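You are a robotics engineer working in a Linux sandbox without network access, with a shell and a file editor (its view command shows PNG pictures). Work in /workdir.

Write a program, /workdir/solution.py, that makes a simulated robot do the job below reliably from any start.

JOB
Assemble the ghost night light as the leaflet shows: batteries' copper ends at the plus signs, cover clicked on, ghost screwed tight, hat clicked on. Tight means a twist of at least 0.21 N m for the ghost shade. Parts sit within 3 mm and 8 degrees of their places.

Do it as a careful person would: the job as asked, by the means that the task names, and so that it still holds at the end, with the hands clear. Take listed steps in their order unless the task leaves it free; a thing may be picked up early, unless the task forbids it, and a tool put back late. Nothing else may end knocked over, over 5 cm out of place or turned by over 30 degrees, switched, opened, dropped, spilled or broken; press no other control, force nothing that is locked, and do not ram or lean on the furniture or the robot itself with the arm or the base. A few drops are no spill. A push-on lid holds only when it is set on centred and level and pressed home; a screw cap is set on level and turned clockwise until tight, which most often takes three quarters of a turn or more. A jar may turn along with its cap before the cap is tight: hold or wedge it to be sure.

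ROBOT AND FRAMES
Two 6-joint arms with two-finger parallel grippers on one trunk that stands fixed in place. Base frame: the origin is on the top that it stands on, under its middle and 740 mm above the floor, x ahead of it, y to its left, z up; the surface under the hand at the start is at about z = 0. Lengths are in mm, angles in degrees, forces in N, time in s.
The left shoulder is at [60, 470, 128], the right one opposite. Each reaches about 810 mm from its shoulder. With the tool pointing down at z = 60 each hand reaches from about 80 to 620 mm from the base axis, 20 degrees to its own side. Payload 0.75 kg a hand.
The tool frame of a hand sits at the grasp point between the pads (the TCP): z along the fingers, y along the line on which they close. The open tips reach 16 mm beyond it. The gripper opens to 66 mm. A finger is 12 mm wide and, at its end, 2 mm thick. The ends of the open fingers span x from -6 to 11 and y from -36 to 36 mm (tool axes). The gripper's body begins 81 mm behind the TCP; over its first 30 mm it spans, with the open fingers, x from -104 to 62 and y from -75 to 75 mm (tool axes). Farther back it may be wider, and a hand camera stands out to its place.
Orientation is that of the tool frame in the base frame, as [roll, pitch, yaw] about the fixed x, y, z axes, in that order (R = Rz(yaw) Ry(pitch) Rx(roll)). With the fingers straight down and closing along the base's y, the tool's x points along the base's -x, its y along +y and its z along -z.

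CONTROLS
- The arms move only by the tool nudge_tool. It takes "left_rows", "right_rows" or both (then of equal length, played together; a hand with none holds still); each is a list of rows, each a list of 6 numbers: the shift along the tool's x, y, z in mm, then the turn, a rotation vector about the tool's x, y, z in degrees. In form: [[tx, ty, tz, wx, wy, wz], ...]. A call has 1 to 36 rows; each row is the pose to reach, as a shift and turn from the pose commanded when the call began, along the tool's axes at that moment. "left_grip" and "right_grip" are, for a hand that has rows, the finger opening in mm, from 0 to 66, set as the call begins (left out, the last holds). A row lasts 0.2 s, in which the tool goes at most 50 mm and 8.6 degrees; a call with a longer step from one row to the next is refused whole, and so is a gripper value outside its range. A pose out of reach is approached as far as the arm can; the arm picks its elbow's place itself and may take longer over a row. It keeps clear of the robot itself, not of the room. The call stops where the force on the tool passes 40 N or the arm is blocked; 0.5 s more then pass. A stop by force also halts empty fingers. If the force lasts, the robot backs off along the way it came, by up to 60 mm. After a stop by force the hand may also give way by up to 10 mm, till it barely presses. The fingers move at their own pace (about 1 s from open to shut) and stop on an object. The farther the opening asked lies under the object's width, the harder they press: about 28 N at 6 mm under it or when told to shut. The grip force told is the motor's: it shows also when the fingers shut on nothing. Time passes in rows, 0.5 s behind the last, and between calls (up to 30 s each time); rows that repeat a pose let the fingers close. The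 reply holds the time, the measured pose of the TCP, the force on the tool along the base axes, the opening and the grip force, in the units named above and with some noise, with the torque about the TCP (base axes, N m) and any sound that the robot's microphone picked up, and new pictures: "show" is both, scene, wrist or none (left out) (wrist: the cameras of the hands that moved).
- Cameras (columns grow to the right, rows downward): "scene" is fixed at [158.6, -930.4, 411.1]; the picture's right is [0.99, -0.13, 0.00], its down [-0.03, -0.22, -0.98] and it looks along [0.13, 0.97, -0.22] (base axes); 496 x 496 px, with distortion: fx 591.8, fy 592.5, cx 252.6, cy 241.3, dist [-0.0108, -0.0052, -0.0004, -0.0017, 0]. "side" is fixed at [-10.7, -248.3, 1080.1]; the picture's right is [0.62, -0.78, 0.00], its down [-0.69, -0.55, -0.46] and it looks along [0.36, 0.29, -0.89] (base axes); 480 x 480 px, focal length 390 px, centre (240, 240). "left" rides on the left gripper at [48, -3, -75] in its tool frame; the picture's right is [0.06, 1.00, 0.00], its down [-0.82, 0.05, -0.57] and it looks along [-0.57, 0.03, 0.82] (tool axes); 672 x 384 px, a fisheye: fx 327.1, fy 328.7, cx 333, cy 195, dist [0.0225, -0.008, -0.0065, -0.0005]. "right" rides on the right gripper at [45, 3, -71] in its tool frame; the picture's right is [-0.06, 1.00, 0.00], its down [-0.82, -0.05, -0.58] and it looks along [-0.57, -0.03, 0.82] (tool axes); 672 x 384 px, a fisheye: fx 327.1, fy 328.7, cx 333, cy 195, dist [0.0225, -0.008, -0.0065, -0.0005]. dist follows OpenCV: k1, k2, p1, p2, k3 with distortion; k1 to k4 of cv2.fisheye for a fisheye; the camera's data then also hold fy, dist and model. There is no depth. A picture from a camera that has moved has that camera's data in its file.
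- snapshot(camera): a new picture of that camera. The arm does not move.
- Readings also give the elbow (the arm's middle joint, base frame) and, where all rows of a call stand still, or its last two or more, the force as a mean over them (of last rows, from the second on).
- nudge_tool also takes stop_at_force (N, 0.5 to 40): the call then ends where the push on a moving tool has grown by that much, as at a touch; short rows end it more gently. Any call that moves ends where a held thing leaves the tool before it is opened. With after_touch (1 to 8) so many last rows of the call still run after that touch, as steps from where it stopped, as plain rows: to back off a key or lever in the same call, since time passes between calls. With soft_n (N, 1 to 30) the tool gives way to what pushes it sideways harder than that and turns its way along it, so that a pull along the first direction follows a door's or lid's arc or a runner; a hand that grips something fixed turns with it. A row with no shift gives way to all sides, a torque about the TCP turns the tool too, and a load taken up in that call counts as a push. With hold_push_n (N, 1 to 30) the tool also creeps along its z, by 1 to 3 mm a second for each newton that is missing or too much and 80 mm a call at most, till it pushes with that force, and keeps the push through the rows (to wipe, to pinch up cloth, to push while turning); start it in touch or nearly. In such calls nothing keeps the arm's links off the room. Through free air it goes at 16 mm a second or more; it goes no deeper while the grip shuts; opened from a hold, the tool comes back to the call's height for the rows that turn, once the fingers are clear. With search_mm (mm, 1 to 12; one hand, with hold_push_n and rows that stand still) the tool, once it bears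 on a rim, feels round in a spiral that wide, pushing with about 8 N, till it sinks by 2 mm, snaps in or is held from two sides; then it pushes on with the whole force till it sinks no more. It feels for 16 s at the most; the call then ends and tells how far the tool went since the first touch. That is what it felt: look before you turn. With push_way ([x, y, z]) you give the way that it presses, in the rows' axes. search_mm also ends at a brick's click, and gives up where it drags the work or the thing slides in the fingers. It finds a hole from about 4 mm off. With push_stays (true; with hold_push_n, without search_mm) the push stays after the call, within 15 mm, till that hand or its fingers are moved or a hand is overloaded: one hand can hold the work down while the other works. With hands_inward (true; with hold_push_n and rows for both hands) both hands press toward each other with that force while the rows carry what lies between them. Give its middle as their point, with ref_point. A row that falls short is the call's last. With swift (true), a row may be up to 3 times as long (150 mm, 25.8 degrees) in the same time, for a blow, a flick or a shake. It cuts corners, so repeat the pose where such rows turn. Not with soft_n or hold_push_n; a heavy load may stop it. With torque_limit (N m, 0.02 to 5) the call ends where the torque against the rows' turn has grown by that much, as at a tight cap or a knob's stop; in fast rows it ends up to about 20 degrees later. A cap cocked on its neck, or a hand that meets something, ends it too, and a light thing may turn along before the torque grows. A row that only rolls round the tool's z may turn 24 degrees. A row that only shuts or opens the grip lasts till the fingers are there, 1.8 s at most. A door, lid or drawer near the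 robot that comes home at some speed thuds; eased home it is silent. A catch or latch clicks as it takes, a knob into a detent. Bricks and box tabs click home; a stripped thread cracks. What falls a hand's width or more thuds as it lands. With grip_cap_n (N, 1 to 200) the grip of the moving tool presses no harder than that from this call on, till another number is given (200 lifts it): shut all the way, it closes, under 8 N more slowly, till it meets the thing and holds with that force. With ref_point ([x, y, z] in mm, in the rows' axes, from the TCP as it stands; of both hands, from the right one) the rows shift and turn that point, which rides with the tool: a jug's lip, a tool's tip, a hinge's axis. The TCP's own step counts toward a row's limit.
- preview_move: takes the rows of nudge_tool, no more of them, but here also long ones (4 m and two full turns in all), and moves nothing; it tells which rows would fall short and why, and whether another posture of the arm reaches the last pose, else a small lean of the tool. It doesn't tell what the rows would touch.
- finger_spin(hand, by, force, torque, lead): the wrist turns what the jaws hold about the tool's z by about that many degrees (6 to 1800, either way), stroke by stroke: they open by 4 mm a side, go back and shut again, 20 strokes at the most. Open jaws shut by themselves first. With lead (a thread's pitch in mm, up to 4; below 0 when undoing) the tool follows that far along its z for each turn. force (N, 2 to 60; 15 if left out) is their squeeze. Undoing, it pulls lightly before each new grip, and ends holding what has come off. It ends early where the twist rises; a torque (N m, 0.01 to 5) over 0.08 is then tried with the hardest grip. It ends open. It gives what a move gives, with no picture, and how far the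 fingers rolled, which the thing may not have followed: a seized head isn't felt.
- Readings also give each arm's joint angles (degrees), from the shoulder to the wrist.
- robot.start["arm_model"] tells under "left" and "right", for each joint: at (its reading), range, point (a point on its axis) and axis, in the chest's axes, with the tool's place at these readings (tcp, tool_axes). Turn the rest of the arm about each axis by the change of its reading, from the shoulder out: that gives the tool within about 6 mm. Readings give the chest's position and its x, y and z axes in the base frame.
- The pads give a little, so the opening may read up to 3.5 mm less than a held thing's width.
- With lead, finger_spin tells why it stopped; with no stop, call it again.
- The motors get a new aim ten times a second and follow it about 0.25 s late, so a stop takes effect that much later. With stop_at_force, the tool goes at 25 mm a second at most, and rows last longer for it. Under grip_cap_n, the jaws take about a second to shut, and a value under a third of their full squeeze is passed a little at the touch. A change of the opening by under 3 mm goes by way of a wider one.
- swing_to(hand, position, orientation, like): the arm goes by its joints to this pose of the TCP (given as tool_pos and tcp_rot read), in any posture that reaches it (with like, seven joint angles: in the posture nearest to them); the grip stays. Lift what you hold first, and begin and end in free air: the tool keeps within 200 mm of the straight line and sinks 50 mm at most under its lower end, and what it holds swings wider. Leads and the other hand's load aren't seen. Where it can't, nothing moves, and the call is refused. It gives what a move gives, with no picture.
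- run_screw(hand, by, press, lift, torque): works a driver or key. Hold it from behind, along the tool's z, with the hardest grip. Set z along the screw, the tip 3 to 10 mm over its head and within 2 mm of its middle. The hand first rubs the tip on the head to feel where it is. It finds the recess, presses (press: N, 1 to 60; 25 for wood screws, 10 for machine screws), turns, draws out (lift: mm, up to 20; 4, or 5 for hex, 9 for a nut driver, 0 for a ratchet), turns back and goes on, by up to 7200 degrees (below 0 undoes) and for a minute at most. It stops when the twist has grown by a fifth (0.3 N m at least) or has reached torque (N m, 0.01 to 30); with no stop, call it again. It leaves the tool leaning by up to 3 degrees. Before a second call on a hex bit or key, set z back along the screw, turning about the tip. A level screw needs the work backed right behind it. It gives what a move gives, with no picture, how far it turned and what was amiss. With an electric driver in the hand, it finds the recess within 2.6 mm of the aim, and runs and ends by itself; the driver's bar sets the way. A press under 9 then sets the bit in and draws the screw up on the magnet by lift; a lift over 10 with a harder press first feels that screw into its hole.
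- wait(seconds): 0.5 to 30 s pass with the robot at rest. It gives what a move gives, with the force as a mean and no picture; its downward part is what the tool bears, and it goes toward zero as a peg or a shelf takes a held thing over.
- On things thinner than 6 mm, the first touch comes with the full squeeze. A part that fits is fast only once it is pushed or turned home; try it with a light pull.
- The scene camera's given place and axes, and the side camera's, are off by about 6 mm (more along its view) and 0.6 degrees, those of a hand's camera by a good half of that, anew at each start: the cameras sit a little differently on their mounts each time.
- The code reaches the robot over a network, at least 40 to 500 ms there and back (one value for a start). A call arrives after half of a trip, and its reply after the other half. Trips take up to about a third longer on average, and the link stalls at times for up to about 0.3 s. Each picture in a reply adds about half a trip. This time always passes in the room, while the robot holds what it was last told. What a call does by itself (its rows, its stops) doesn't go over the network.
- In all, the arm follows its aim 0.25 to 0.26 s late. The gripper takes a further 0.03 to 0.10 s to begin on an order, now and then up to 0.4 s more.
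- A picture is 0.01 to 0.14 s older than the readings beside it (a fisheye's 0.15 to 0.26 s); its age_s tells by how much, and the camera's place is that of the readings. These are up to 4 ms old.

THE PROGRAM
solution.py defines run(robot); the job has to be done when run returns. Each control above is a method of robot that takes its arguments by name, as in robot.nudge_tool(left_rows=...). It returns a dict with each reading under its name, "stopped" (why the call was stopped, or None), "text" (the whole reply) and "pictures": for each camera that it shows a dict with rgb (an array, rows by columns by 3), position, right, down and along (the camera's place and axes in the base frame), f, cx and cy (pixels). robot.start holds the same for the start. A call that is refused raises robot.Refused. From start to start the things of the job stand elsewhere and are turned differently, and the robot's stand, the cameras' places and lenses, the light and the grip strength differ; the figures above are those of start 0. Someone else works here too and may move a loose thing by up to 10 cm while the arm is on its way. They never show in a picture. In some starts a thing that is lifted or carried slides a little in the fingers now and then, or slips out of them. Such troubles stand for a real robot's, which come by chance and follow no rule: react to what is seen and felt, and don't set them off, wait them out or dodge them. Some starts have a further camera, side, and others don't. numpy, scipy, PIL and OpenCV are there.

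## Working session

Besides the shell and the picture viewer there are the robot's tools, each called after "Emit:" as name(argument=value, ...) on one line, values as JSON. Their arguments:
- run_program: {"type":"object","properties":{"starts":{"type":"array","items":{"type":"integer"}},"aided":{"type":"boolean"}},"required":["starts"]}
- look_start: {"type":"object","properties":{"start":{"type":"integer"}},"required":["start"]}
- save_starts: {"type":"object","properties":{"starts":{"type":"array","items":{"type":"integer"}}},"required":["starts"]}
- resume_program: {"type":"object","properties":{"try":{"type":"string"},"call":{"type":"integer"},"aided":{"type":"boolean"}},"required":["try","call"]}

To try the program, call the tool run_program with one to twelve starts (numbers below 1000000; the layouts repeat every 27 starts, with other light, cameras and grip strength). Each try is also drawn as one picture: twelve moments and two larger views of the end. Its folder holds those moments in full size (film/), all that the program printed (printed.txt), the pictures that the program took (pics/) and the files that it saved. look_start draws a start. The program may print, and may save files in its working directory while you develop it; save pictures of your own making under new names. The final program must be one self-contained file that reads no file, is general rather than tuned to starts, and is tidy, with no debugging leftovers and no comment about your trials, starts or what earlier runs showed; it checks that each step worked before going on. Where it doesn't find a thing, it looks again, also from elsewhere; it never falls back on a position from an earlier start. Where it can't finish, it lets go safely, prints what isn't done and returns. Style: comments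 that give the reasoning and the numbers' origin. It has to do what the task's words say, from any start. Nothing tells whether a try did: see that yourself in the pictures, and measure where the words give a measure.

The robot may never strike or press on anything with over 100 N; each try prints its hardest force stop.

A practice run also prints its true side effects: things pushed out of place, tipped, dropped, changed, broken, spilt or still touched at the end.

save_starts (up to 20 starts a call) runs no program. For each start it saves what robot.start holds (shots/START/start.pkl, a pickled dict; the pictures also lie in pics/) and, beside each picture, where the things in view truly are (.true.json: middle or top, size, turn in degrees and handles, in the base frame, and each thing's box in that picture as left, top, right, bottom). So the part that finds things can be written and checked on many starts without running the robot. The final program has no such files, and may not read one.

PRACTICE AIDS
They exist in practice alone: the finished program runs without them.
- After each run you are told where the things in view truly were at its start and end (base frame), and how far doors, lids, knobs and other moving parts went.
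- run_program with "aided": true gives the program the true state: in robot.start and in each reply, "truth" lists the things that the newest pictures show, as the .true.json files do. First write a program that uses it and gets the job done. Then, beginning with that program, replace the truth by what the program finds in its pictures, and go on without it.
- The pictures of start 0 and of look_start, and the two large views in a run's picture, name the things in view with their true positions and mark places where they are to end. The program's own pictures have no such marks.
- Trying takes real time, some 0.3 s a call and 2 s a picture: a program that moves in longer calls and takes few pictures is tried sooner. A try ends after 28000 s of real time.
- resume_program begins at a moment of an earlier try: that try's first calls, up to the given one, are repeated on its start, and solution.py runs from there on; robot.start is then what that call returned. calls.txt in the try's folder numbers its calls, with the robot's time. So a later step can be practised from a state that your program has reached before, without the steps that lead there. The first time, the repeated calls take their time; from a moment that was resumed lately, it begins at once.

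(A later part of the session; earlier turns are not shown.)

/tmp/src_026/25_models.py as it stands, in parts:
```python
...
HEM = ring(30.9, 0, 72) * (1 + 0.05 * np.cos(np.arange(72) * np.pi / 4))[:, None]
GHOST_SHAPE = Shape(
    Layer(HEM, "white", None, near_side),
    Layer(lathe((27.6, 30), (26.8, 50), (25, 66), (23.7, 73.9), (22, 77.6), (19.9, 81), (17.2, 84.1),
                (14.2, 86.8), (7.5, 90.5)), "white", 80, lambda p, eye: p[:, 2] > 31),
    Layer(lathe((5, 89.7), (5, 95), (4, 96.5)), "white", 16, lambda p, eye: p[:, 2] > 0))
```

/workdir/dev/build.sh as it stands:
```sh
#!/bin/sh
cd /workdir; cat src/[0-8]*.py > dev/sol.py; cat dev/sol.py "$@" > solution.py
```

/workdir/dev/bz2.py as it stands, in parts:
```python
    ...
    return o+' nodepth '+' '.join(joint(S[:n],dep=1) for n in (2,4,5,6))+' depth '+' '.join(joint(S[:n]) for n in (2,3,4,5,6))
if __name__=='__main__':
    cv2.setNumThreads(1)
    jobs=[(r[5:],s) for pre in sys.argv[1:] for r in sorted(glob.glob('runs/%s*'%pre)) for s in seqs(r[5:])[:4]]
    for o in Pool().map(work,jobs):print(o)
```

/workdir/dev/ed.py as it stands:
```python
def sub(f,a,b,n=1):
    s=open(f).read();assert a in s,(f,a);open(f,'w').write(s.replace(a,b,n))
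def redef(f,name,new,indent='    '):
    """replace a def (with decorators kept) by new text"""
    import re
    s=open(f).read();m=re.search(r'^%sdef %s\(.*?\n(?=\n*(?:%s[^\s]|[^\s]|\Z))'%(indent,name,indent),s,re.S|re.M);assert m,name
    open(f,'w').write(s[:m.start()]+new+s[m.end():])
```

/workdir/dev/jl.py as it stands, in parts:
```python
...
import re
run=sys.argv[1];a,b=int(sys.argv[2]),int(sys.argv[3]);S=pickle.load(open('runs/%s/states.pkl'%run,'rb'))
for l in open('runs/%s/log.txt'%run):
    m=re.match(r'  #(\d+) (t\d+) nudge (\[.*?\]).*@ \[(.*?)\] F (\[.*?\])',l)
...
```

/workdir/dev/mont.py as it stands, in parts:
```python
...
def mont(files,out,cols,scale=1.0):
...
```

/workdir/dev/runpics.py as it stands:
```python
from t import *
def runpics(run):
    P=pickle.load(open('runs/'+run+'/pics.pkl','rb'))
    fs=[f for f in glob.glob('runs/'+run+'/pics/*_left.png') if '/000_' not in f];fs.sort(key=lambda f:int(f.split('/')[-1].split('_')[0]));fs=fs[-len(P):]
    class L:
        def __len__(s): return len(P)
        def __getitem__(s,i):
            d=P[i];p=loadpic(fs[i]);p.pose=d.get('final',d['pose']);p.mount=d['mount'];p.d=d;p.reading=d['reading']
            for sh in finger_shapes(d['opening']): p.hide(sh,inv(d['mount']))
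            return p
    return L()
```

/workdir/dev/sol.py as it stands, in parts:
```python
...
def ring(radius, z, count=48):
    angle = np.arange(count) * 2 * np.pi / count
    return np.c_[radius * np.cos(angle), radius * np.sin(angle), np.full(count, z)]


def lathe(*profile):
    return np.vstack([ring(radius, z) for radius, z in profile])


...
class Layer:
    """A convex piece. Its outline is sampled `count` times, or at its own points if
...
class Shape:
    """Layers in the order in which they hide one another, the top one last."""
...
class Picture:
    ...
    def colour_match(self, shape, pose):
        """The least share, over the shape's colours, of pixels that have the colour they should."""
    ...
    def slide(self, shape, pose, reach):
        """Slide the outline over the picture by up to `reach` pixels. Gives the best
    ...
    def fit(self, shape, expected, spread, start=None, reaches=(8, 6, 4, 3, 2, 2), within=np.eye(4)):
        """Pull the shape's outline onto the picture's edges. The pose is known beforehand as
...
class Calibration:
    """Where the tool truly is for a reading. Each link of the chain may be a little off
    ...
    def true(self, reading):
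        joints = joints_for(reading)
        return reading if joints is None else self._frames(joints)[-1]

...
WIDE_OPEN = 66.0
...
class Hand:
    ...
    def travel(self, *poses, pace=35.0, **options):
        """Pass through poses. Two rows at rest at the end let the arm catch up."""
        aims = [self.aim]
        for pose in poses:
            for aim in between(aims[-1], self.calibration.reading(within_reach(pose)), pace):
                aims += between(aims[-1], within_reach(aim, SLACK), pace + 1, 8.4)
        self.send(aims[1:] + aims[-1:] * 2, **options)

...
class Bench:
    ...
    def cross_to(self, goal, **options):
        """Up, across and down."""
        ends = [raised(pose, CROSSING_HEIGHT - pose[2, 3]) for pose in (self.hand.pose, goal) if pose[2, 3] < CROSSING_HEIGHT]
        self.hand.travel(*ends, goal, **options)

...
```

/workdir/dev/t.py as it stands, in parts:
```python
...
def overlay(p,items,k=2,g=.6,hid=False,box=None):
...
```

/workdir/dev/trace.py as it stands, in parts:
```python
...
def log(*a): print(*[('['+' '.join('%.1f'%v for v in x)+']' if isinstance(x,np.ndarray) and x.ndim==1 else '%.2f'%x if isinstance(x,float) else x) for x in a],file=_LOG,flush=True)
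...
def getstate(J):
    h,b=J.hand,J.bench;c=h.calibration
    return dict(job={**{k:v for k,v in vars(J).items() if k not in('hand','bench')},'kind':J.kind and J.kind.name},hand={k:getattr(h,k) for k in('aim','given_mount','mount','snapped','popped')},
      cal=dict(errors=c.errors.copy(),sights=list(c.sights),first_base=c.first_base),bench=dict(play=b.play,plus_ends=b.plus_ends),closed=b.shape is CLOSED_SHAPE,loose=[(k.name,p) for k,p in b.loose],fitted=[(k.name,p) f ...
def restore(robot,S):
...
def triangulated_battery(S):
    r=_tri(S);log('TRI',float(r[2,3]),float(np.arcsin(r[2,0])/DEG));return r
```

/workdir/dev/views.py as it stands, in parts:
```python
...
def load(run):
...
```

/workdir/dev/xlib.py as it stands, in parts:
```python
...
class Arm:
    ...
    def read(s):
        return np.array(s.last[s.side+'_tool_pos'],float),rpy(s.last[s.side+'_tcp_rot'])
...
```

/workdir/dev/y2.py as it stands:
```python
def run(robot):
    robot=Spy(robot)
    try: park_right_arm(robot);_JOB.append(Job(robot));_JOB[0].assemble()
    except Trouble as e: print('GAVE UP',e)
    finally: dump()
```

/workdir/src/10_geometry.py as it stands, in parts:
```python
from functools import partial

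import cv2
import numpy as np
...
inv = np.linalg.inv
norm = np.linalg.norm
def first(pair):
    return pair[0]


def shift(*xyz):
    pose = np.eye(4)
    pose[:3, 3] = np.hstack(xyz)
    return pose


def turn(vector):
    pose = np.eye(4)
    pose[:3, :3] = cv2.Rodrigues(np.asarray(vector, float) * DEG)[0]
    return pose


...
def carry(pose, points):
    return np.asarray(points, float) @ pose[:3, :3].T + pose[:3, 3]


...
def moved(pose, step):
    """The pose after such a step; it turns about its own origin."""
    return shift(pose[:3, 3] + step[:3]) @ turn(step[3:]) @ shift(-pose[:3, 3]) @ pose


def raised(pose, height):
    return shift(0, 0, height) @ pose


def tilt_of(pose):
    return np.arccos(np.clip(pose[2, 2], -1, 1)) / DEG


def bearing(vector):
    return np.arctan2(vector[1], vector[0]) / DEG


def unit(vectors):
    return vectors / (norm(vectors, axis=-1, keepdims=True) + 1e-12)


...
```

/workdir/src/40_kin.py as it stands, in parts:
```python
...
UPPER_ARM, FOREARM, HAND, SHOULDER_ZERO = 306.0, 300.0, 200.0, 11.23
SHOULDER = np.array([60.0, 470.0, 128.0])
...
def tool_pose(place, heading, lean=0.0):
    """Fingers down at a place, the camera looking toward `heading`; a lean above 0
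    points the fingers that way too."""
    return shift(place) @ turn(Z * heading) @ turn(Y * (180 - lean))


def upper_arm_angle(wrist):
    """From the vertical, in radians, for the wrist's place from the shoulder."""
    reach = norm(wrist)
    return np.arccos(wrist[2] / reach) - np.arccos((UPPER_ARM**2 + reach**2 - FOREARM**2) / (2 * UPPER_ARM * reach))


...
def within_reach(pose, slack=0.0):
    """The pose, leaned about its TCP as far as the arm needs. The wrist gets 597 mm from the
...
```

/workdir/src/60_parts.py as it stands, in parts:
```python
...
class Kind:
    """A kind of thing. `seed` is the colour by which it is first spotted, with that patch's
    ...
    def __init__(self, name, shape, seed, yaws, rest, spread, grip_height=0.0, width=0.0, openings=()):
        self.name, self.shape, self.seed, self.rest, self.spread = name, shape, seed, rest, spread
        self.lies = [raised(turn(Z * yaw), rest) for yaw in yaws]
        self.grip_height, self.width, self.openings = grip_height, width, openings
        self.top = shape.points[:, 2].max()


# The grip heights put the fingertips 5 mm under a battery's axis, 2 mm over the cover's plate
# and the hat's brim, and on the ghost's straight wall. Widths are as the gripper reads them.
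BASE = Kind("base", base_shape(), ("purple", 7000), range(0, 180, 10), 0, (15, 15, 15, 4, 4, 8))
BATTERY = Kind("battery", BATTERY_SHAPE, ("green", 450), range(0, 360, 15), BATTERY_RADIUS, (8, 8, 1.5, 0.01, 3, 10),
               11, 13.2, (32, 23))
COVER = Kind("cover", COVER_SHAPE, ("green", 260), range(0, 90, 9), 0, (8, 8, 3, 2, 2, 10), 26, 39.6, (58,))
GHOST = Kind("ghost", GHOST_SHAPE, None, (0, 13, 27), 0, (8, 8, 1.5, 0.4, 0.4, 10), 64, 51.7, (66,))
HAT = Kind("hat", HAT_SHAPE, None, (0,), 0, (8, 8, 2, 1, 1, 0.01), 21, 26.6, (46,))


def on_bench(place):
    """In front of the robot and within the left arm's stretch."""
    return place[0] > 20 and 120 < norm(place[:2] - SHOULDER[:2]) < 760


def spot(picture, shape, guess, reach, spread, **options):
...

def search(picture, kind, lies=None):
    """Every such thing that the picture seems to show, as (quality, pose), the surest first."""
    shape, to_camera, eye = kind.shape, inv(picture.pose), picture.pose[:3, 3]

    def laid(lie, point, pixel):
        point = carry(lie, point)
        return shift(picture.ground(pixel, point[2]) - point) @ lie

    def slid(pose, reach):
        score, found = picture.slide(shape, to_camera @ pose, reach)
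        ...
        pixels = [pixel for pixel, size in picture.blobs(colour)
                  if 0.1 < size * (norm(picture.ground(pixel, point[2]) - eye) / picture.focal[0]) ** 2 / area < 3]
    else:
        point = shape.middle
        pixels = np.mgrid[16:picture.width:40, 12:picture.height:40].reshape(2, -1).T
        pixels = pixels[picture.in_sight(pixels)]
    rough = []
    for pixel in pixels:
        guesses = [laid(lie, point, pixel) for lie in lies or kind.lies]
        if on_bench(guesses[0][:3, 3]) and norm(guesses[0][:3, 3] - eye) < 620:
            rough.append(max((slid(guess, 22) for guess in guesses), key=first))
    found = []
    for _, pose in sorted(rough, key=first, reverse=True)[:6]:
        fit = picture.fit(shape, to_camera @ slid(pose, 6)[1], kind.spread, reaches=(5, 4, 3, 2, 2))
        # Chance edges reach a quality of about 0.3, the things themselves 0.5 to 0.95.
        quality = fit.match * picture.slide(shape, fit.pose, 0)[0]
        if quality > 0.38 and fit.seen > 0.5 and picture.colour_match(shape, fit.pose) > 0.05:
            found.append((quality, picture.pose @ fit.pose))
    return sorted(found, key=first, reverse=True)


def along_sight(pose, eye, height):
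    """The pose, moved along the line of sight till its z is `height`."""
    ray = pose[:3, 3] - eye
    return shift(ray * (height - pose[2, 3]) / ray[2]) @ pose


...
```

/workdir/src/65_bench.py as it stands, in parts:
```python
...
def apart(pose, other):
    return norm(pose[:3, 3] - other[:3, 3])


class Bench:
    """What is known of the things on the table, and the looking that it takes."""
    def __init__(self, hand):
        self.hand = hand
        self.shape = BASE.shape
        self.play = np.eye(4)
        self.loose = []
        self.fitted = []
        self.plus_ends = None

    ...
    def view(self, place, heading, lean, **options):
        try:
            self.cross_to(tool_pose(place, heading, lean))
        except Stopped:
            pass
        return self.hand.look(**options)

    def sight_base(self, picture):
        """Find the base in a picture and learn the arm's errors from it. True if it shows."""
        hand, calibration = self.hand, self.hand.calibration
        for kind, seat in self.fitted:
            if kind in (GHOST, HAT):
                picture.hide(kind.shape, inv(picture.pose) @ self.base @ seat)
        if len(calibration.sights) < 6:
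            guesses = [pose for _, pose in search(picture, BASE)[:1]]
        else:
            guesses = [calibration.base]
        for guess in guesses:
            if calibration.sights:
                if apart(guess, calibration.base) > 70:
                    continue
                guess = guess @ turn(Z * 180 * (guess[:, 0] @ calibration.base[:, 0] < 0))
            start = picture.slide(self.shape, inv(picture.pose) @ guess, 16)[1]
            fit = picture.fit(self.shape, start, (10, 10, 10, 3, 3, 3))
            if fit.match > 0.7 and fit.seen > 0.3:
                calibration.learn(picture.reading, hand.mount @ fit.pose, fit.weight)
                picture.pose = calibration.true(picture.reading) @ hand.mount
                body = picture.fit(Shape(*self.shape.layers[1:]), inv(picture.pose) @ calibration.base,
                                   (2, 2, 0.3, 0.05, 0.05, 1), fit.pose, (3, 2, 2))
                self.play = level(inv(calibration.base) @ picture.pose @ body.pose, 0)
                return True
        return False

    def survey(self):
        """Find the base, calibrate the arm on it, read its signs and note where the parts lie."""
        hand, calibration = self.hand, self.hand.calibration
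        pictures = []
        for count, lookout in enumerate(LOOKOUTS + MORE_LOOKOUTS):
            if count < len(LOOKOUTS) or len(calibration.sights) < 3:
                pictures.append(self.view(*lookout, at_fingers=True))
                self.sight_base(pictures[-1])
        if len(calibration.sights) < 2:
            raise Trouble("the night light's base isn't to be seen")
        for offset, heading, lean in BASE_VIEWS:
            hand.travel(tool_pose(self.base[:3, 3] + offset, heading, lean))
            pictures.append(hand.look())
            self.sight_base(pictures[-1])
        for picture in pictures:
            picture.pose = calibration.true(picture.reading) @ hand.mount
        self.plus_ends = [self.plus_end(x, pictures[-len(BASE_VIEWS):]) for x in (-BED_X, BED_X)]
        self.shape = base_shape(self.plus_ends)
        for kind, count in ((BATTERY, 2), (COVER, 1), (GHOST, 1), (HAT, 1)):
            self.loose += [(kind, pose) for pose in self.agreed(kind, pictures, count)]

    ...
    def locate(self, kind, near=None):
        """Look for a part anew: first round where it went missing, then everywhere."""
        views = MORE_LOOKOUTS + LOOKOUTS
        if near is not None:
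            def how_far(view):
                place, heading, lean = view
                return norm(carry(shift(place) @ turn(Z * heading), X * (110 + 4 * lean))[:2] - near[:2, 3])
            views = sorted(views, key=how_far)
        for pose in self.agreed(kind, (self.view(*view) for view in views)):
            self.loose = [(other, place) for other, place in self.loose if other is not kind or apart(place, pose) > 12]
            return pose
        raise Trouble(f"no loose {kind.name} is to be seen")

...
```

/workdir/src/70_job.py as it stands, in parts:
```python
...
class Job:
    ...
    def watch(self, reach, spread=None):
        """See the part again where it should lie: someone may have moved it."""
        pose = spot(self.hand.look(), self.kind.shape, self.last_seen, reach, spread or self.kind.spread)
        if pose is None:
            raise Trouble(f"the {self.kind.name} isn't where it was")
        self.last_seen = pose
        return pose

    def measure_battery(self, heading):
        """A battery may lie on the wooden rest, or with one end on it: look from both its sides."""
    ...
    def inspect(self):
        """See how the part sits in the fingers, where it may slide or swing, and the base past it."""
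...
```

View /workdir/pics/m.png

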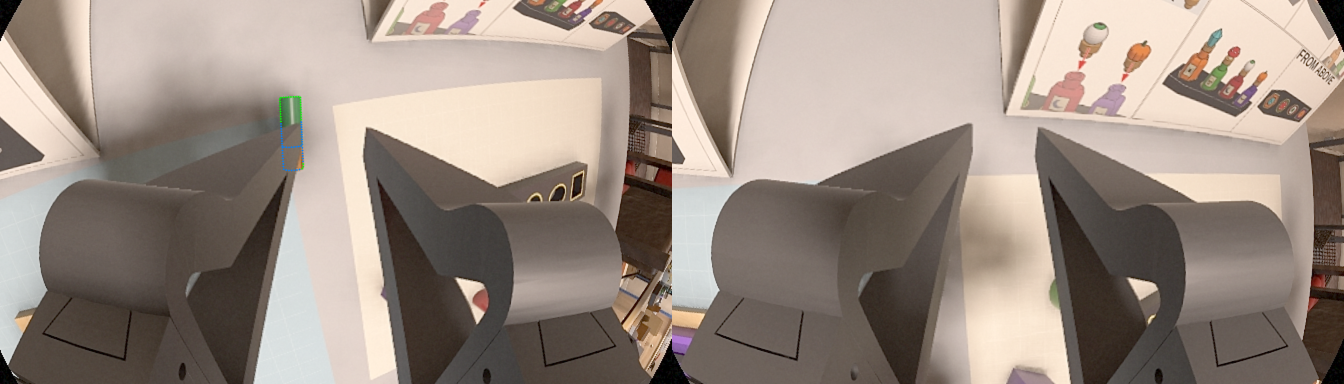

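```bash
cd /workdir && cat > /tmp/e.py <<'EOF'
from ed import *
K='src/40_kin.py';J='src/70_job.py'
redef(K,'within_reach','''def within_reach(pose, slack=0.0, ahead=0.0):
    """The pose, leaned as far as the arm needs about the point `ahead` of its TCP. The wrist gets
    597 mm from the shoulder, and a row beyond that would shift the pose from which the next rows count.
    With the wrist near, the elbow swings back toward the wall, which it meets 42 mm left of the shoulder."""
    axis = np.cross(unit((pose[:3, 3] - SHOULDER) * (1, 1, 0)), Z)
    pose = pose @ shift(0, 0, ahead)
    for _ in range(120):
        wrist = carry(pose, -(HAND + ahead) * Z) - SHOULDER
        too_far = norm(wrist) > 585 + slack
        if not too_far and UPPER_ARM * np.sin(upper_arm_angle(wrist)) * min(unit(wrist[:2])[1], 0) < 20 + slack:
            break
        pose = moved(pose, np.r_[0, 0, 0, axis * (0.5 if too_far else -0.5)])
    return pose @ shift(0, 0, -ahead)
''','')
redef(J,'measure_battery','''    def measure_battery(self, heading):
        """A battery may lie on the wooden rest, or with one end on it: look from both its
        sides, first from the one that is harder to reach."""
        hand, back = self.hand, shift(0, 0, -135)
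        facing = tool_pose(self.last_seen[:3, 3], heading, -8)
        swing = X * np.copysign(12, facing[:3, 1] @ (facing[:3, 3] - SHOULDER))
        view = within_reach(facing @ turn(swing) @ back, ahead=135)
        self.bench.cross_to(view, grip=WIDE_OPEN)
        sighting = self.watch(30), hand.eye
        hand.travel(view @ inv(back) @ turn(-2 * swing) @ back)
        self.last_seen = triangulated_battery([sighting, (self.watch(30), hand.eye)])
        return self.last_seen[2, 3]
''')
EOF
./py /tmp/e.py; dev/build.sh dev/trace.py dev/y2.py; cat dev/t.py | cut -c1-200; for r in 026_start8 027_start20 028_start9 026_start2; do f=$(ls runs/$r/pics/*_left.true.json 2>/dev/null| tail -1); echo $r $f; done; ls runs/028_start9/pics | tail -4; ls runs/028_start9
```

```text
import json,glob,pickle,sys,time
from sol import *
import sol
from mont import mont
from cam import gam,crop
np.set_printoptions(precision=2,suppress=True,linewidth=170)
def rd(r,side='left'):
    T=shift(r[side+'_tool_pos']);T[:3,:3]=Rotation.from_euler('xyz',r[side+'_tcp_rot'],degrees=True).as_matrix();return T
def loadpic(f):
    d=json.load(open(f[:-4]+'.json'));bgr=cv2.imread(f);d['rgb']=bgr[...,::-1];p=Picture(d);p.bgr=bgr;p.file=f;p.data=d
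    p.given=shift(d['position']);p.given[:3,:3]=Rotation.from_matrix(np.array([d['right'],d['down'],d['along']]).T).as_matrix();return p
def overlay(p,items,k=2,g=.6,hid=False,box=None):
    im=gam(p.bgr,g)
    if hid: im[p.hidden]=im[p.hidden]*[1,.7,.7]
    im=cv2.resize(im,None,fx=k,fy=k,interpolation=cv2.INTER_CUBIC)
    for sh,T in items:
        _,px,n,c=p._trace(sh,T);v=p.in_sight(px);d,ok=p._edges(px,n,c,2)
        for u,a,b in zip(px,v,ok&(abs(d)<1.2)):
            cv2.circle(im,tuple(int(z) for z in np.round(((u+.5)*k-.5)*8)),10,((0,255,0) if b else (0,0,255)) if a else (255,128,0),-1,cv2.LINE_AA,3)
    if box: im=im[int(box[1]*k):int(box[3]*k),int(box[0]*k):int(box[2]*k)]
    return im
def mountfit(p,M0,w):
    F=FingerEdges(w);sc,T=p.slide(F,inv(M0),40)
    return p.fit(F,inv(M0),[4,4,4,.2,.2,.2],T,(20,14,10,6,4,2,2))
026_start8
027_start20
028_start9
026_start2
314_left.json
314_left.png
317_left.json
317_left.png
calls.txt
film
film.png
log.txt
pics
pics.pkl
printed.txt
solution.py
states.pkl
```

```bash
cd /workdir && cat > /tmp/a.py <<'EOF'
from runpics import *
ims=[]
for r in ('026_start8','027_start20','028_start9','026_start2'):
    P=runpics(r);n=len(P)
    ims+=[gam(P[i].bgr,.7) for i in (n-13,n-12,n-11)]
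mont(ims,'pics/m.png',3,.7)
EOF
./py /tmp/a.py
```

```text
(no output)
```

View /workdir/pics/m.png

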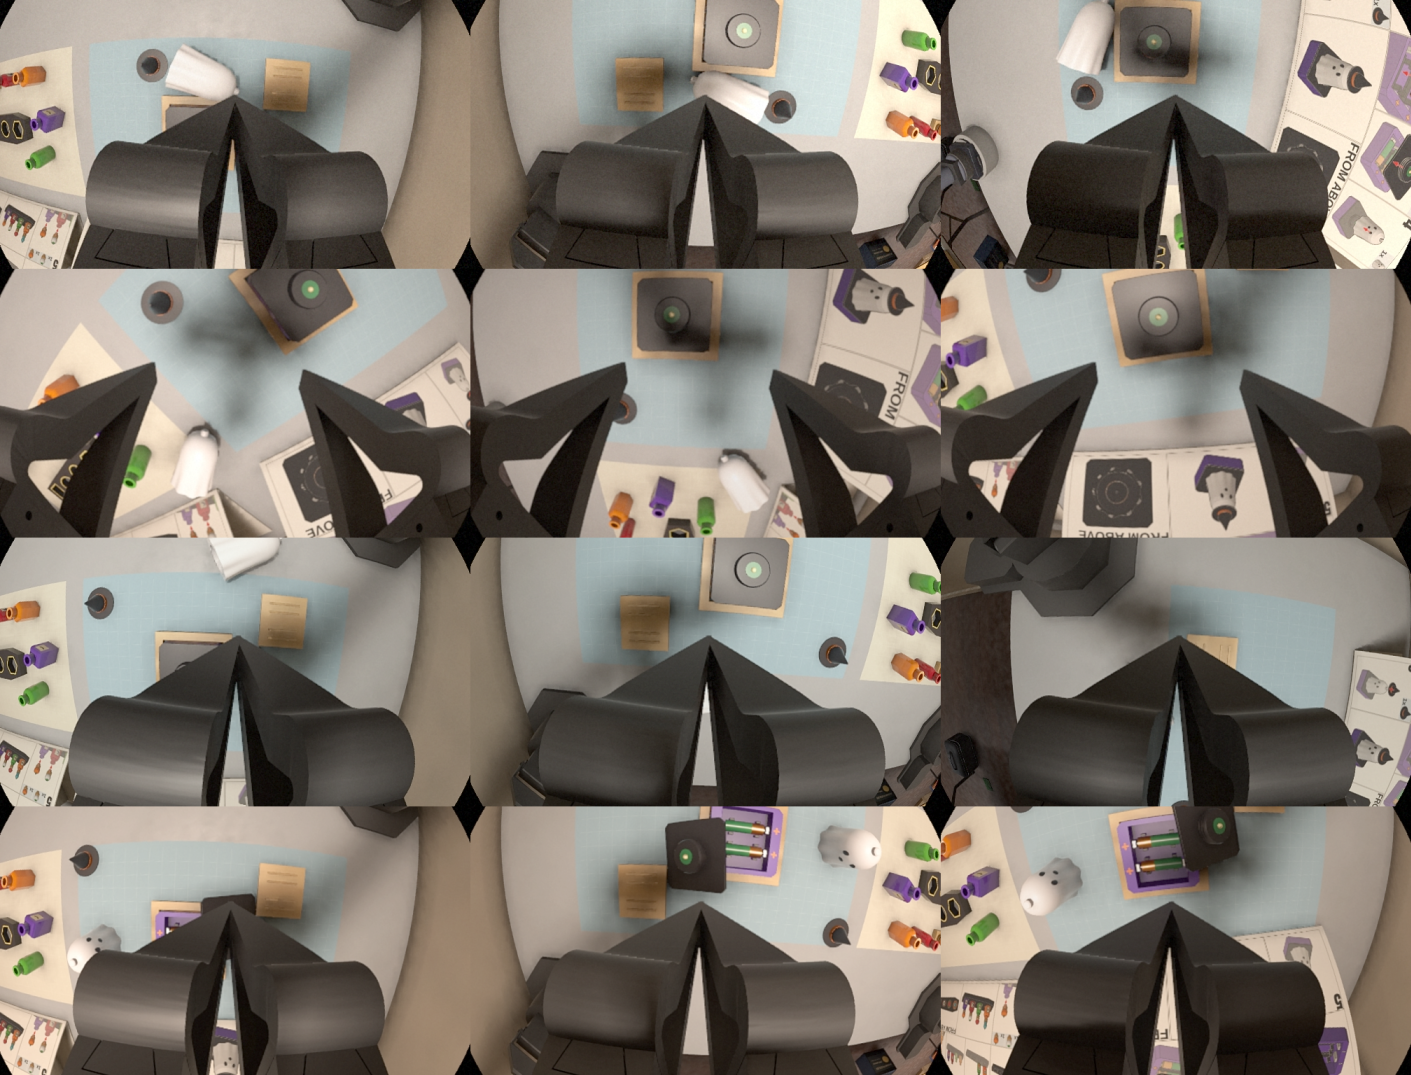

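```bash
cd /workdir && cat > /tmp/e.py <<'EOF'
from ed import *
M='src/25_models.py';P='src/60_parts.py'
sub(M,'''GHOST_SHAPE = Shape(
    Layer(HEM, "white", None, near_side),
    Layer(lathe((27.6, 30), (26.8, 50), (25, 66), (23.7, 73.9), (22, 77.6), (19.9, 81), (17.2, 84.1),
                (14.2, 86.8), (7.5, 90.5)), "white", 80, lambda p, eye: p[:, 2] > 31),
    Layer(lathe((5, 89.7), (5, 95), (4, 96.5)), "white", 16, lambda p, eye: p[:, 2] > 0))
''','''DOME = lathe((27.6, 30), (26.8, 50), (25, 66), (23.7, 73.9), (22, 77.6), (19.9, 81), (17.2, 84.1), (14.2, 86.8), (7.5, 90.5))
KNOB = Layer(lathe((5, 89.7), (5, 95), (4, 96.5)), "white", 16, lambda p, eye: p[:, 2] > 0)
GHOST_SHAPE = Shape(Layer(HEM, "white", None, near_side), Layer(DOME, "white", 80, lambda p, eye: p[:, 2] > 31), KNOB)
GHOST_SIDE_SHAPE = Shape(KNOB, Layer(np.vstack([ring(31.5, 0), DOME]), "white", 100))
''')
sub(P,'''        self.top = shape.points[:, 2].max()
''','''        self.top = shape.points[:, 2].max()
        self.fallen = None

    def may_fall(self, lies, spins=(0,), shape=None, spread=(10, 10, 10, 15, 15, 0.01)):
        """How it may lie after a fall: pairs of a tilt and the height of its lowest point."""
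        self.fallen = Kind(self.name, shape or self.shape, self.seed, (), self.rest, spread)
        for (tilt, height), spin, way in product(lies, spins, range(0, 360, 24)):
            lie = turn(Z * way) @ turn(Y * tilt) @ turn(Z * spin)
            self.fallen.lies.append(raised(lie, height - carry(lie, self.shape.points)[:, 2].min()))
''')
sub(P,'''21, 26.6, (46,))
''','''21, 26.6, (46,))
# On the table, in the frame (12 mm high) or on the base (30 mm), or leaning from one to another.
# On their sides, the ghost is tilted by 96 degrees and the hat by 120.
BATTERY.may_fall([(0, 13), (0, 28), (-20, 10), (20, 10)], spread=(10, 10, 10, 0.01, 15, 10))
COVER.may_fall([(5, 27), (18, 0), (38, 0)], range(0, 90, 18), spread=(10, 10, 10, 15, 15, 15))
GHOST.may_fall([(15, 0), (15, 34), (75, 0), (96, 0), (115, 0)], shape=GHOST_SIDE_SHAPE)
HAT.may_fall([(20, 0), (20, 25), (50, 8), (90, 8), (120, 0)])
''')
sub('src/10_geometry.py','from functools import partial\n','from functools import partial\nfrom itertools import product\n')
EOF
./py /tmp/e.py; dev/build.sh dev/trace.py dev/y2.py; cat > /tmp/a.py <<'EOF'
from runpics import *
from multiprocessing import Pool
def f(a):
    r,i,k=a;k=getattr(sol,k).fallen;P=runpics(r);p=P[len(P)-13+i];t=time.time();R=search(p,k);t=time.time()-t
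    return '%s %d %.0fs '%(r,i,t)+' | '.join('%.2f %s t%.0f a%.0f'%(q,carry(T,k.shape.middle).round().astype(int),tilt_of(T),bearing(T[:,2])) for q,T in R[:3]),overlay(p,[(k.shape,inv(p.pose)@T) for q,T in R[:1]],g=.7)
with Pool(6) as pool: O=pool.map(f,[(r,i,k) for r,k in (('026_start8','GHOST'),('027_start20','GHOST'),('028_start9','GHOST'),('026_start2','COVER')) for i in range(5)])
for s,_ in O: print(s)
EOF
nproc; ./py /tmp/a.py
```

```text
2
026_start8 0 70s 0.80 [283 194  25] t96 a69 | 0.68 [ 361 -163   53] t66 a98 | 0.63 [ 362 -165   47] t72 a98
026_start8 1 68s 0.50 [ 372 -180   45] t73 a92
026_start8 2 64s 0.78 [281 195  23] t94 a67 | 0.54 [ -1 -11  42] t68 a-24 | 0.49 [ -7 -20  36] t115 a-100
026_start8 3 58s 0.47 [289 197  23] t117 a73 | 0.46 [611 163  39] t114 a-17 | 0.44 [612 183  33] t131 a30
026_start8 4 58s 0.71 [282 194  27] t96 a68 | 0.71 [282 194  27] t96 a68 | 0.51 [285 196  37] t114 a69
027_start20 0 80s 0.63 [468 -58  20] t111 a126 | 0.43 [472 -65  41] t8 a-172 | 0.41 [592  58  60] t23 a-16
027_start20 1 78s 0.46 [469 -52  52] t11 a57
027_start20 2 81s 0.45 [684 250  20] t35 a-7
027_start20 3 71s 0.68 [452 -44  36] t109 a124 | 0.68 [452 -44  36] t109 a124 | 0.47 [471 -66  40] t8 a-145
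027_start20 4 72s 0.39 [621 234  22] t103 a-15
028_start9 0 68s 0.53 [ 356 -174   48] t70 a96
028_start9 1 66s 
028_start9 2 23s 0.39 [556 313  97] t10 a52
028_start9 3 25s 0.73 [184 251  27] t94 a116 | 0.39 [ 252 -165   44] t10 a-57 | 0.38 [ 251 -166   42] t24 a-79
028_start9 4 24s 0.45 [814 251  51] t77 a-138 | 0.41 [813 267  55] t106 a58 | 0.39 [-36 128  48] t77 a-67
026_start2 0 0s 
026_start2 1 9s 0.82 [337 244  30] t35 a94
026_start2 2 9s 0.52 [337 244  32] t36 a96
026_start2 3 0s 
026_start2 4 3s 
```

```bash
cd /workdir && cat > /tmp/e.py <<'EOF'
from ed import *
P='src/60_parts.py'
redef(P,'may_fall','''    def may_fall(self, lies, spread, shape=None, spins=(0,)):
        """How it may lie after a fall: each lie is a tilt, the height of its lowest point and the number of ways to try."""
        self.fallen = Kind(self.name, shape or self.shape, self.seed, (), self.rest, (10, 10, 10, *spread))
        for (tilt, height, ways), spin in product(lies, spins):
            lie = turn(Y * tilt) @ turn(Z * spin)
            lie = raised(lie, height - carry(lie, self.shape.points)[:, 2].min())
            self.fallen.lies += [turn(Z * 360 * way / ways) @ lie for way in range(ways)]
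''')
s=open(P).read();a=s.index('BATTERY.may_fall');b=s.index('\n\ndef on_bench')
s=s[:a]+'''BATTERY.may_fall([(0, 0, 24), (0, 14, 24), (0, 28, 24)], (0.01, 15, 10))
COVER.may_fall([(0, 0, 1), (0, 27, 1), (15, 0, 8), (35, 0, 15)], (15, 15, 15), spins=range(0, 90, 15))
GHOST.may_fall([(0, 0, 1), (0, 38, 1), (96, 0, 18)], (15, 15, 0.01), GHOST_SIDE_SHAPE)
HAT.may_fall([(0, 0, 1), (0, 34, 1), (45, 5, 8), (115, 0, 12)], (15, 15, 0.01))
'''+s[b:]
open(P,'w').write(s)
EOF
./py /tmp/e.py; dev/build.sh dev/trace.py dev/y2.py; sed -i "s/Pool(6)/Pool(2)/; s/'%.2f %s t%.0f a%.0f'%(q,/'%.2f c%.2f %s t%.0f a%.0f'%(q,p.colour_match(k.shape,inv(p.pose)@T),/" /tmp/a.py; ./py /tmp/a.py
```

```text
026_start8 0 5s 0.47 c0.41 [ 361 -164   35] t91 a98 | 0.42 c0.38 [ 370 -210   11] t82 a85 | 0.40 c0.98 [284 192  25] t98 a80
026_start8 1 5s 
026_start8 2 4s 0.78 c1.00 [281 195  23] t94 a67 | 0.44 c0.32 [-15 -20  28] t95 a-44 | 0.44 c0.83 [32 12 23] t98 a118
026_start8 3 3s 0.45 c0.79 [669 178  19] t90 a-6 | 0.45 c0.89 [292 195  17] t98 a82 | 0.43 c1.00 [558  17 100] t8 a134
026_start8 4 4s 0.43 c0.39 [ 258 -175   41] t22 a-81
027_start20 0 5s 0.64 c1.00 [469 -59  19] t102 a126 | 0.59 c1.00 [469 -59  19] t103 a126 | 0.41 c1.00 [474 -67  43] t7 a-42
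027_start20 1 5s 0.40 c1.00 [459 -44  34] t105 a122
027_start20 2 5s 0.43 c0.80 [649 248  18] t94 a-2
027_start20 3 5s 0.55 c1.00 [464 -53  26] t104 a124 | 0.55 c1.00 [464 -53  26] t104 a124 | 0.41 c0.99 [457 -47  33] t99 a134
027_start20 4 4s 0.40 c0.71 [620 235  21] t106 a-14
028_start9 0 4s 0.47 c0.46 [ 248 -181   28] t22 a-82
028_start9 1 5s 0.39 c0.24 [ 251 -196   14] t92 a-98
028_start9 2 4s 0.43 c0.95 [563 277  92] t12 a-1 | 0.42 c0.95 [564 277  92] t9 a3
028_start9 3 3s 0.73 c1.00 [184 251  27] t94 a116 | 0.46 c0.40 [ 250 -180   38] t22 a-83 | 0.41 c0.35 [ 355 -168  -22] t134 a96
028_start9 4 3s 
026_start2 0 0s 
026_start2 1 2s 0.82 c0.79 [337 244  30] t35 a94
026_start2 2 2s 0.52 c0.75 [337 244  32] t36 a96
026_start2 3 0s 
026_start2 4 1s 
```

```bash
cd /workdir && cat > /tmp/e.py <<'EOF'
from ed import *
P='src/60_parts.py'
sub(P,"kind.spread, reaches=(5, 4, 3, 2, 2))","kind.spread, reaches=(() if kind.fallen else (14, 12, 10, 7)) + (5, 4, 3, 2, 2))")
EOF
./py /tmp/e.py; dev/build.sh dev/trace.py dev/y2.py; ./py /tmp/a.py
```

```text
026_start8 0 4s 0.68 c0.38 [ 361 -165   52] t66 a98 | 0.67 c0.39 [ 361 -163   54] t65 a98 | 0.54 c1.00 [284 195  29] t116 a69
026_start8 1 4s 
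026_start8 2 3s 0.79 c1.00 [281 195  23] t94 a67 | 0.66 c0.94 [704 167 -15] t20 a-4 | 0.66 c0.94 [704 167 -15] t20 a-4
026_start8 3 3s 0.45 c0.75 [603 182  39] t132 a27 | 0.42 c0.79 [667 177  22] t85 a-8 | 0.41 c1.00 [564  15  96] t6 a124
026_start8 4 4s 0.53 c0.98 [286 197  44] t113 a69 | 0.49 c0.99 [284 198  27] t129 a72 | 0.49 c0.99 [284 198  27] t129 a72
027_start20 0 4s 0.62 c1.00 [469 -59  19] t102 a126 | 0.61 c1.00 [470 -59  19] t103 a126 | 0.61 c1.00 [469 -59  19] t103 a126
027_start20 1 5s 0.66 c1.00 [463 -53  28] t92 a124 | 0.52 c0.86 [689 259 -10] t31 a-6 | 0.52 c0.86 [689 259 -10] t31 a-6
027_start20 2 4s 0.49 c0.82 [654 248  15] t95 a-2
027_start20 3 4s 0.65 c1.00 [462 -52  28] t98 a126 | 0.64 c1.00 [462 -52  28] t98 a126 | 0.64 c1.00 [462 -52  28] t98 a126
027_start20 4 4s 
028_start9 0 4s 0.49 c0.46 [ 358 -182   42] t74 a95 | 0.47 c0.46 [ 248 -181   28] t22 a-82
028_start9 1 4s 
028_start9 2 3s 0.40 c0.95 [563 276  92] t18 a-5 | 0.39 c0.95 [563 276  92] t17 a-4
028_start9 3 4s 0.73 c1.00 [184 251  27] t94 a116 | 0.44 c0.43 [ 247 -190   21] t21 a-76 | 0.42 c1.00 [191 240  26] t58 a-48
028_start9 4 3s 0.47 c0.42 [739 355 -15] t132 a-172
026_start2 0 0s 
026_start2 1 2s 0.83 c0.79 [337 244  30] t35 a94
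026_start2 2 2s 0.52 c0.75 [337 244  32] t36 a96
026_start2 3 0s 
026_start2 4 1s 
```

```bash
cd /workdir && cat > /tmp/e.py <<'EOF'
from ed import *
P='src/60_parts.py';B='src/65_bench.py';G='src/68_grasp.py';J='src/70_job.py'
sub(P,'(0, 34, 1), (45, 5, 8)','(0, 34, 1), (0, 125, 1), (45, 5, 8)')
sub(P,'''def search(picture, kind, lies=None):
    """Every such thing that the picture seems to show, as (quality, pose), the surest first."""''','''def quality(picture, shape, fit):
    """Chance edges reach about 0.3, the things themselves 0.5 to 0.95."""
    if fit.seen < 0.5 or picture.colour_match(shape, fit.pose) < 0.05:
        return 0.0
    return fit.match * picture.slide(shape, fit.pose, 0)[0]


def quality_at(picture, shape, pose):
    expected = inv(picture.pose) @ pose
    start = picture.slide(shape, expected, 10)[1]
    return quality(picture, shape, picture.fit(shape, expected, (2, 2, 2, 0.3, 0.3, 0.3), start, (4, 3, 2, 2)))


def search(picture, kind):
    """The pose of every such thing that the picture seems to show, the surest first."""''')
sub(P,'for lie in lies or kind.lies]','for lie in kind.lies]')
s=open(P).read();a=s.index('        # Chance edges reach a quality');b=s.index('\n\ndef along_sight')
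s=s[:a]+'''        found.append((quality(picture, shape, fit), picture.pose @ fit.pose))
    return [pose for score, pose in sorted(found, key=first, reverse=True) if score > 0.38]
'''+s[b:]
open(P,'w').write(s)
sub(B,'guesses = [pose for _, pose in search(picture, BASE)[:1]]','guesses = search(picture, BASE)[:1]')
redef(B,'agreed','''    def may_be_loose(self, kind, pose, eye):
        """It rests on the table or on the base, and isn't a part that is already fitted."""
        lowest = carry(pose, kind.shape.points)[:, 2].min()
        seats = [self.base @ seat for other, seat in self.fitted if other.name == kind.name]
        return ((abs(lowest) < 12 or norm((pose - self.base)[:2, 3]) < 90)
                and all(apart(along_sight(pose, eye, seat[2, 3]), seat) > 9 for seat in seats))

    def agreed(self, kinds, pictures, count=1):
        """Loose things that one picture shows and another one bears out. The drawings on the leaflet
        look like the parts, but don't lie on the table, so two views disagree about them."""
        seen, candidates, found = [], [], []
        for picture in pictures:
            for kind, pose, scores in candidates:
                scores.append(quality_at(picture, kind.shape, pose))
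            candidates += [(kind, pose, [0] + [quality_at(other, kind.shape, pose) for other in seen])
                           for kind in kinds for pose in search(picture, kind) if self.may_be_loose(kind, pose, picture.pose[:3, 3])]
            seen.append(picture)
            found = []
            # A fallen thing is fitted with more freedom, which adds about 0.08 to any quality.
            for score, pose in sorted(((max(scores) - 0.08 * (not kind.fallen), pose) for kind, pose, scores in candidates), key=first, reverse=True):
                if score > 0.38 and all(apart(pose, other) > 11 for _, other in found):
                    found.append((score, pose))
            if sum(score > 0.55 for score, _ in found) >= count:
                break
        return [pose for _, pose in found[:count]]
''')
sub(B,'self.agreed(kind, pictures, count)]','self.agreed([kind], pictures, count)]\n        self.homes = list(self.loose)')
sub(B,'self.agreed(kind, (self.view','self.agreed([kind, kind.fallen], (self.view')
sub(B,'        self.loose = []\n','        self.loose = []\n        self.homes = []\n')
sub(B,'self.cross_to(tool_pose(place, heading, lean))','self.cross_to(tool_pose(place, heading, lean), grip=WIDE_OPEN)')
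EOF
./py /tmp/e.py; dev/build.sh dev/trace.py dev/y2.py; cat > dev/agr.py <<'EOF'
# offline test of Bench.agreed on the survey pictures of runs
from runpics import *
from multiprocessing import Pool
import types,inspect
src=inspect.getsource(Bench.agreed).replace('return [pose for _, pose in found[:count]]','return found,len(seen)')
import textwrap;exec(textwrap.dedent(src),vars(sol));Bench.agreed=sol.agreed
K={k.name:k for k in (BATTERY,COVER,GHOST,HAT)}
def bench(r,call=None):
    A=pickle.load(open('runs/%s/states.pkl'%r,'rb'))
    S=A[call] if call else next(s for s in A.values() if s['bench']['plus_ends'])
    c=Calibration();vars(c).update(S['cal']);b=Bench(types.SimpleNamespace(calibration=c));b.fitted=[(K[k],p) for k,p in S['fitted']];return b,c,S
def survey(r):
    b,c,S=bench(r);P=runpics(r);pics=[P[i] for i in range(10)]
    for p in pics: p.pose=c.true(p.reading)@S['hand']['mount']
    old=eval(next(l for l in open('runs/%s/log.txt'%r) if l.startswith('SURVEY')).split('] ',2)[2]);out=r[4:]
    for k,n in ((BATTERY,2),(COVER,1),(GHOST,1),(HAT,1)):
        F,m=b.agreed([k],pics,n);out+=' | %s%d'%(k.name[0],m)
        for q,T in F[:4]: out+=' %.2f%s'%(q,'' if min([norm(T[:3,3]-p) for a,p in old if a==k.name]+[99])<8 else '(X%.0f)'%min([norm(T[:3,3]-p) for a,p in old if a==k.name]+[999]))
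    return out
def lost(a):
    r,k,i0,n=a;P=runpics(r);i0%=len(P);b,c,S=bench(r,P[i0].d['call']);k=K[k];t=time.time()
    F,m=b.agreed([k,k.fallen],(P[i] for i in range(i0,i0+n)))
    return '%s %s %d views %.0fs '%(r,k.name,m,time.time()-t)+' | '.join('%.2f %s t%.0f a%.0f'%(q,carry(T,k.shape.middle).round().astype(int),tilt_of(T),bearing(T[:,2])) for q,T in F[:3])
if __name__=='__main__':
    with Pool(2) as pool:
        if sys.argv[1]=='lost': O=pool.map(lost,[(r,k,int(i),int(n)) for r,k,i,n in (a.split(':') for a in sys.argv[2:])],1)
        else: O=pool.map(survey,[r[5:] for p in sys.argv[1:] for r in sorted(glob.glob('runs/%s*'%p))],1)
    print('\n'.join(O))
EOF
./py dev/agr.py lost 026_start8:ghost:-13:13 027_start20:ghost:-13:13 028_start9:ghost:-13:13 026_start2:cover:-13:13; time ./py dev/agr.py 026 027 035
```

```text
026_start8 ghost 3 views 16s 0.64 [281 195  22] t94 a67
027_start20 ghost 13 views 68s 0.55 [470 -59  18] t103 a126
028_start9 ghost 9 views 42s 0.74 [184 251  26] t94 a116
026_start2 cover 3 views 4s 0.74 [337 244  32] t36 a96
start1 | b4 0.92 0.90 | c4 0.99 | g7 0.73 | h2 1.00
start10 | b3 0.94 0.82 | c6 1.00 | g6 0.76 | h5 1.00
start11 | b5 0.86 0.84 | c2 0.93 | g3 0.75 | h2 1.00
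start12 | b4 0.86 0.74 | c4 0.99 | g9 0.58 | h2 1.00
start13 | b3 0.82 0.80 | c6 0.82 | g3 0.71 | h4 0.71
start2 | b5 0.96 0.86 | c4 0.93 | g6 0.78 | h3 1.00
start4 | b4 0.92 0.73 | c6 0.99 | g6 0.72 | h3 0.99
start6 | b4 0.82 0.72 | c7 0.93 | g5 0.62 | h4 0.98
start8 | b6 0.94 0.92 | c5 0.95 | g3 0.85 | h3 0.97
start9 | b7 0.92 0.91 | c5 0.81 | g6 0.69 | h3 1.00
start1 | b4 0.94 0.90 | c4 1.00 | g7 0.74 | h2 1.00
start11 | b5 0.86 0.85 | c2 0.95 | g3 0.75 | h2 1.00
start14 | b4 0.86 0.83 | c6 0.96 | g2 0.75 | h4 0.97
start15 | b3 0.84 0.76 | c4 0.95 | g9 0.55 | h3 1.00
start16 | b5 0.82 0.74 | c4 0.91 | g6 0.76 | h3 0.86
start17 | b4 0.89 0.88 | c4 0.88 | g2 0.73 | h4 0.99
start18 | b6 0.94 0.88 | c6 0.75 | g3 0.68 | h3 0.99
start19 | b5 0.97 0.81 | c4 0.98 | g6 0.70 | h3 0.99
start20 | b5 0.94 0.81 | c5 0.99 | g6 0.65 | h2 0.64
start6 | b4 0.77 0.76 | c7 0.95 | g5 0.66 | h4 0.98
start7 | b5 0.87 0.86 | c4 0.84 | g3 0.75 | h4 0.97
start9 | b7 0.96 0.95 | c5 0.78 | g6 0.71 | h3 1.00
start21 | b4 0.97 0.92 | c5 0.71 | g6 0.72 | h3 0.99
start22 | b4 0.97 0.94 | c5 0.86 | g4 0.55 | h2 1.00
start24 | b8 0.91 0.84 | c6 0.74 | g6 0.64 | h5 0.99
start25 | b4 0.93 0.83 | c5 0.56 | g3 0.80 | h3 1.00
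real	1m26.069s
user	2m49.094s
sys	0m0.856s
```

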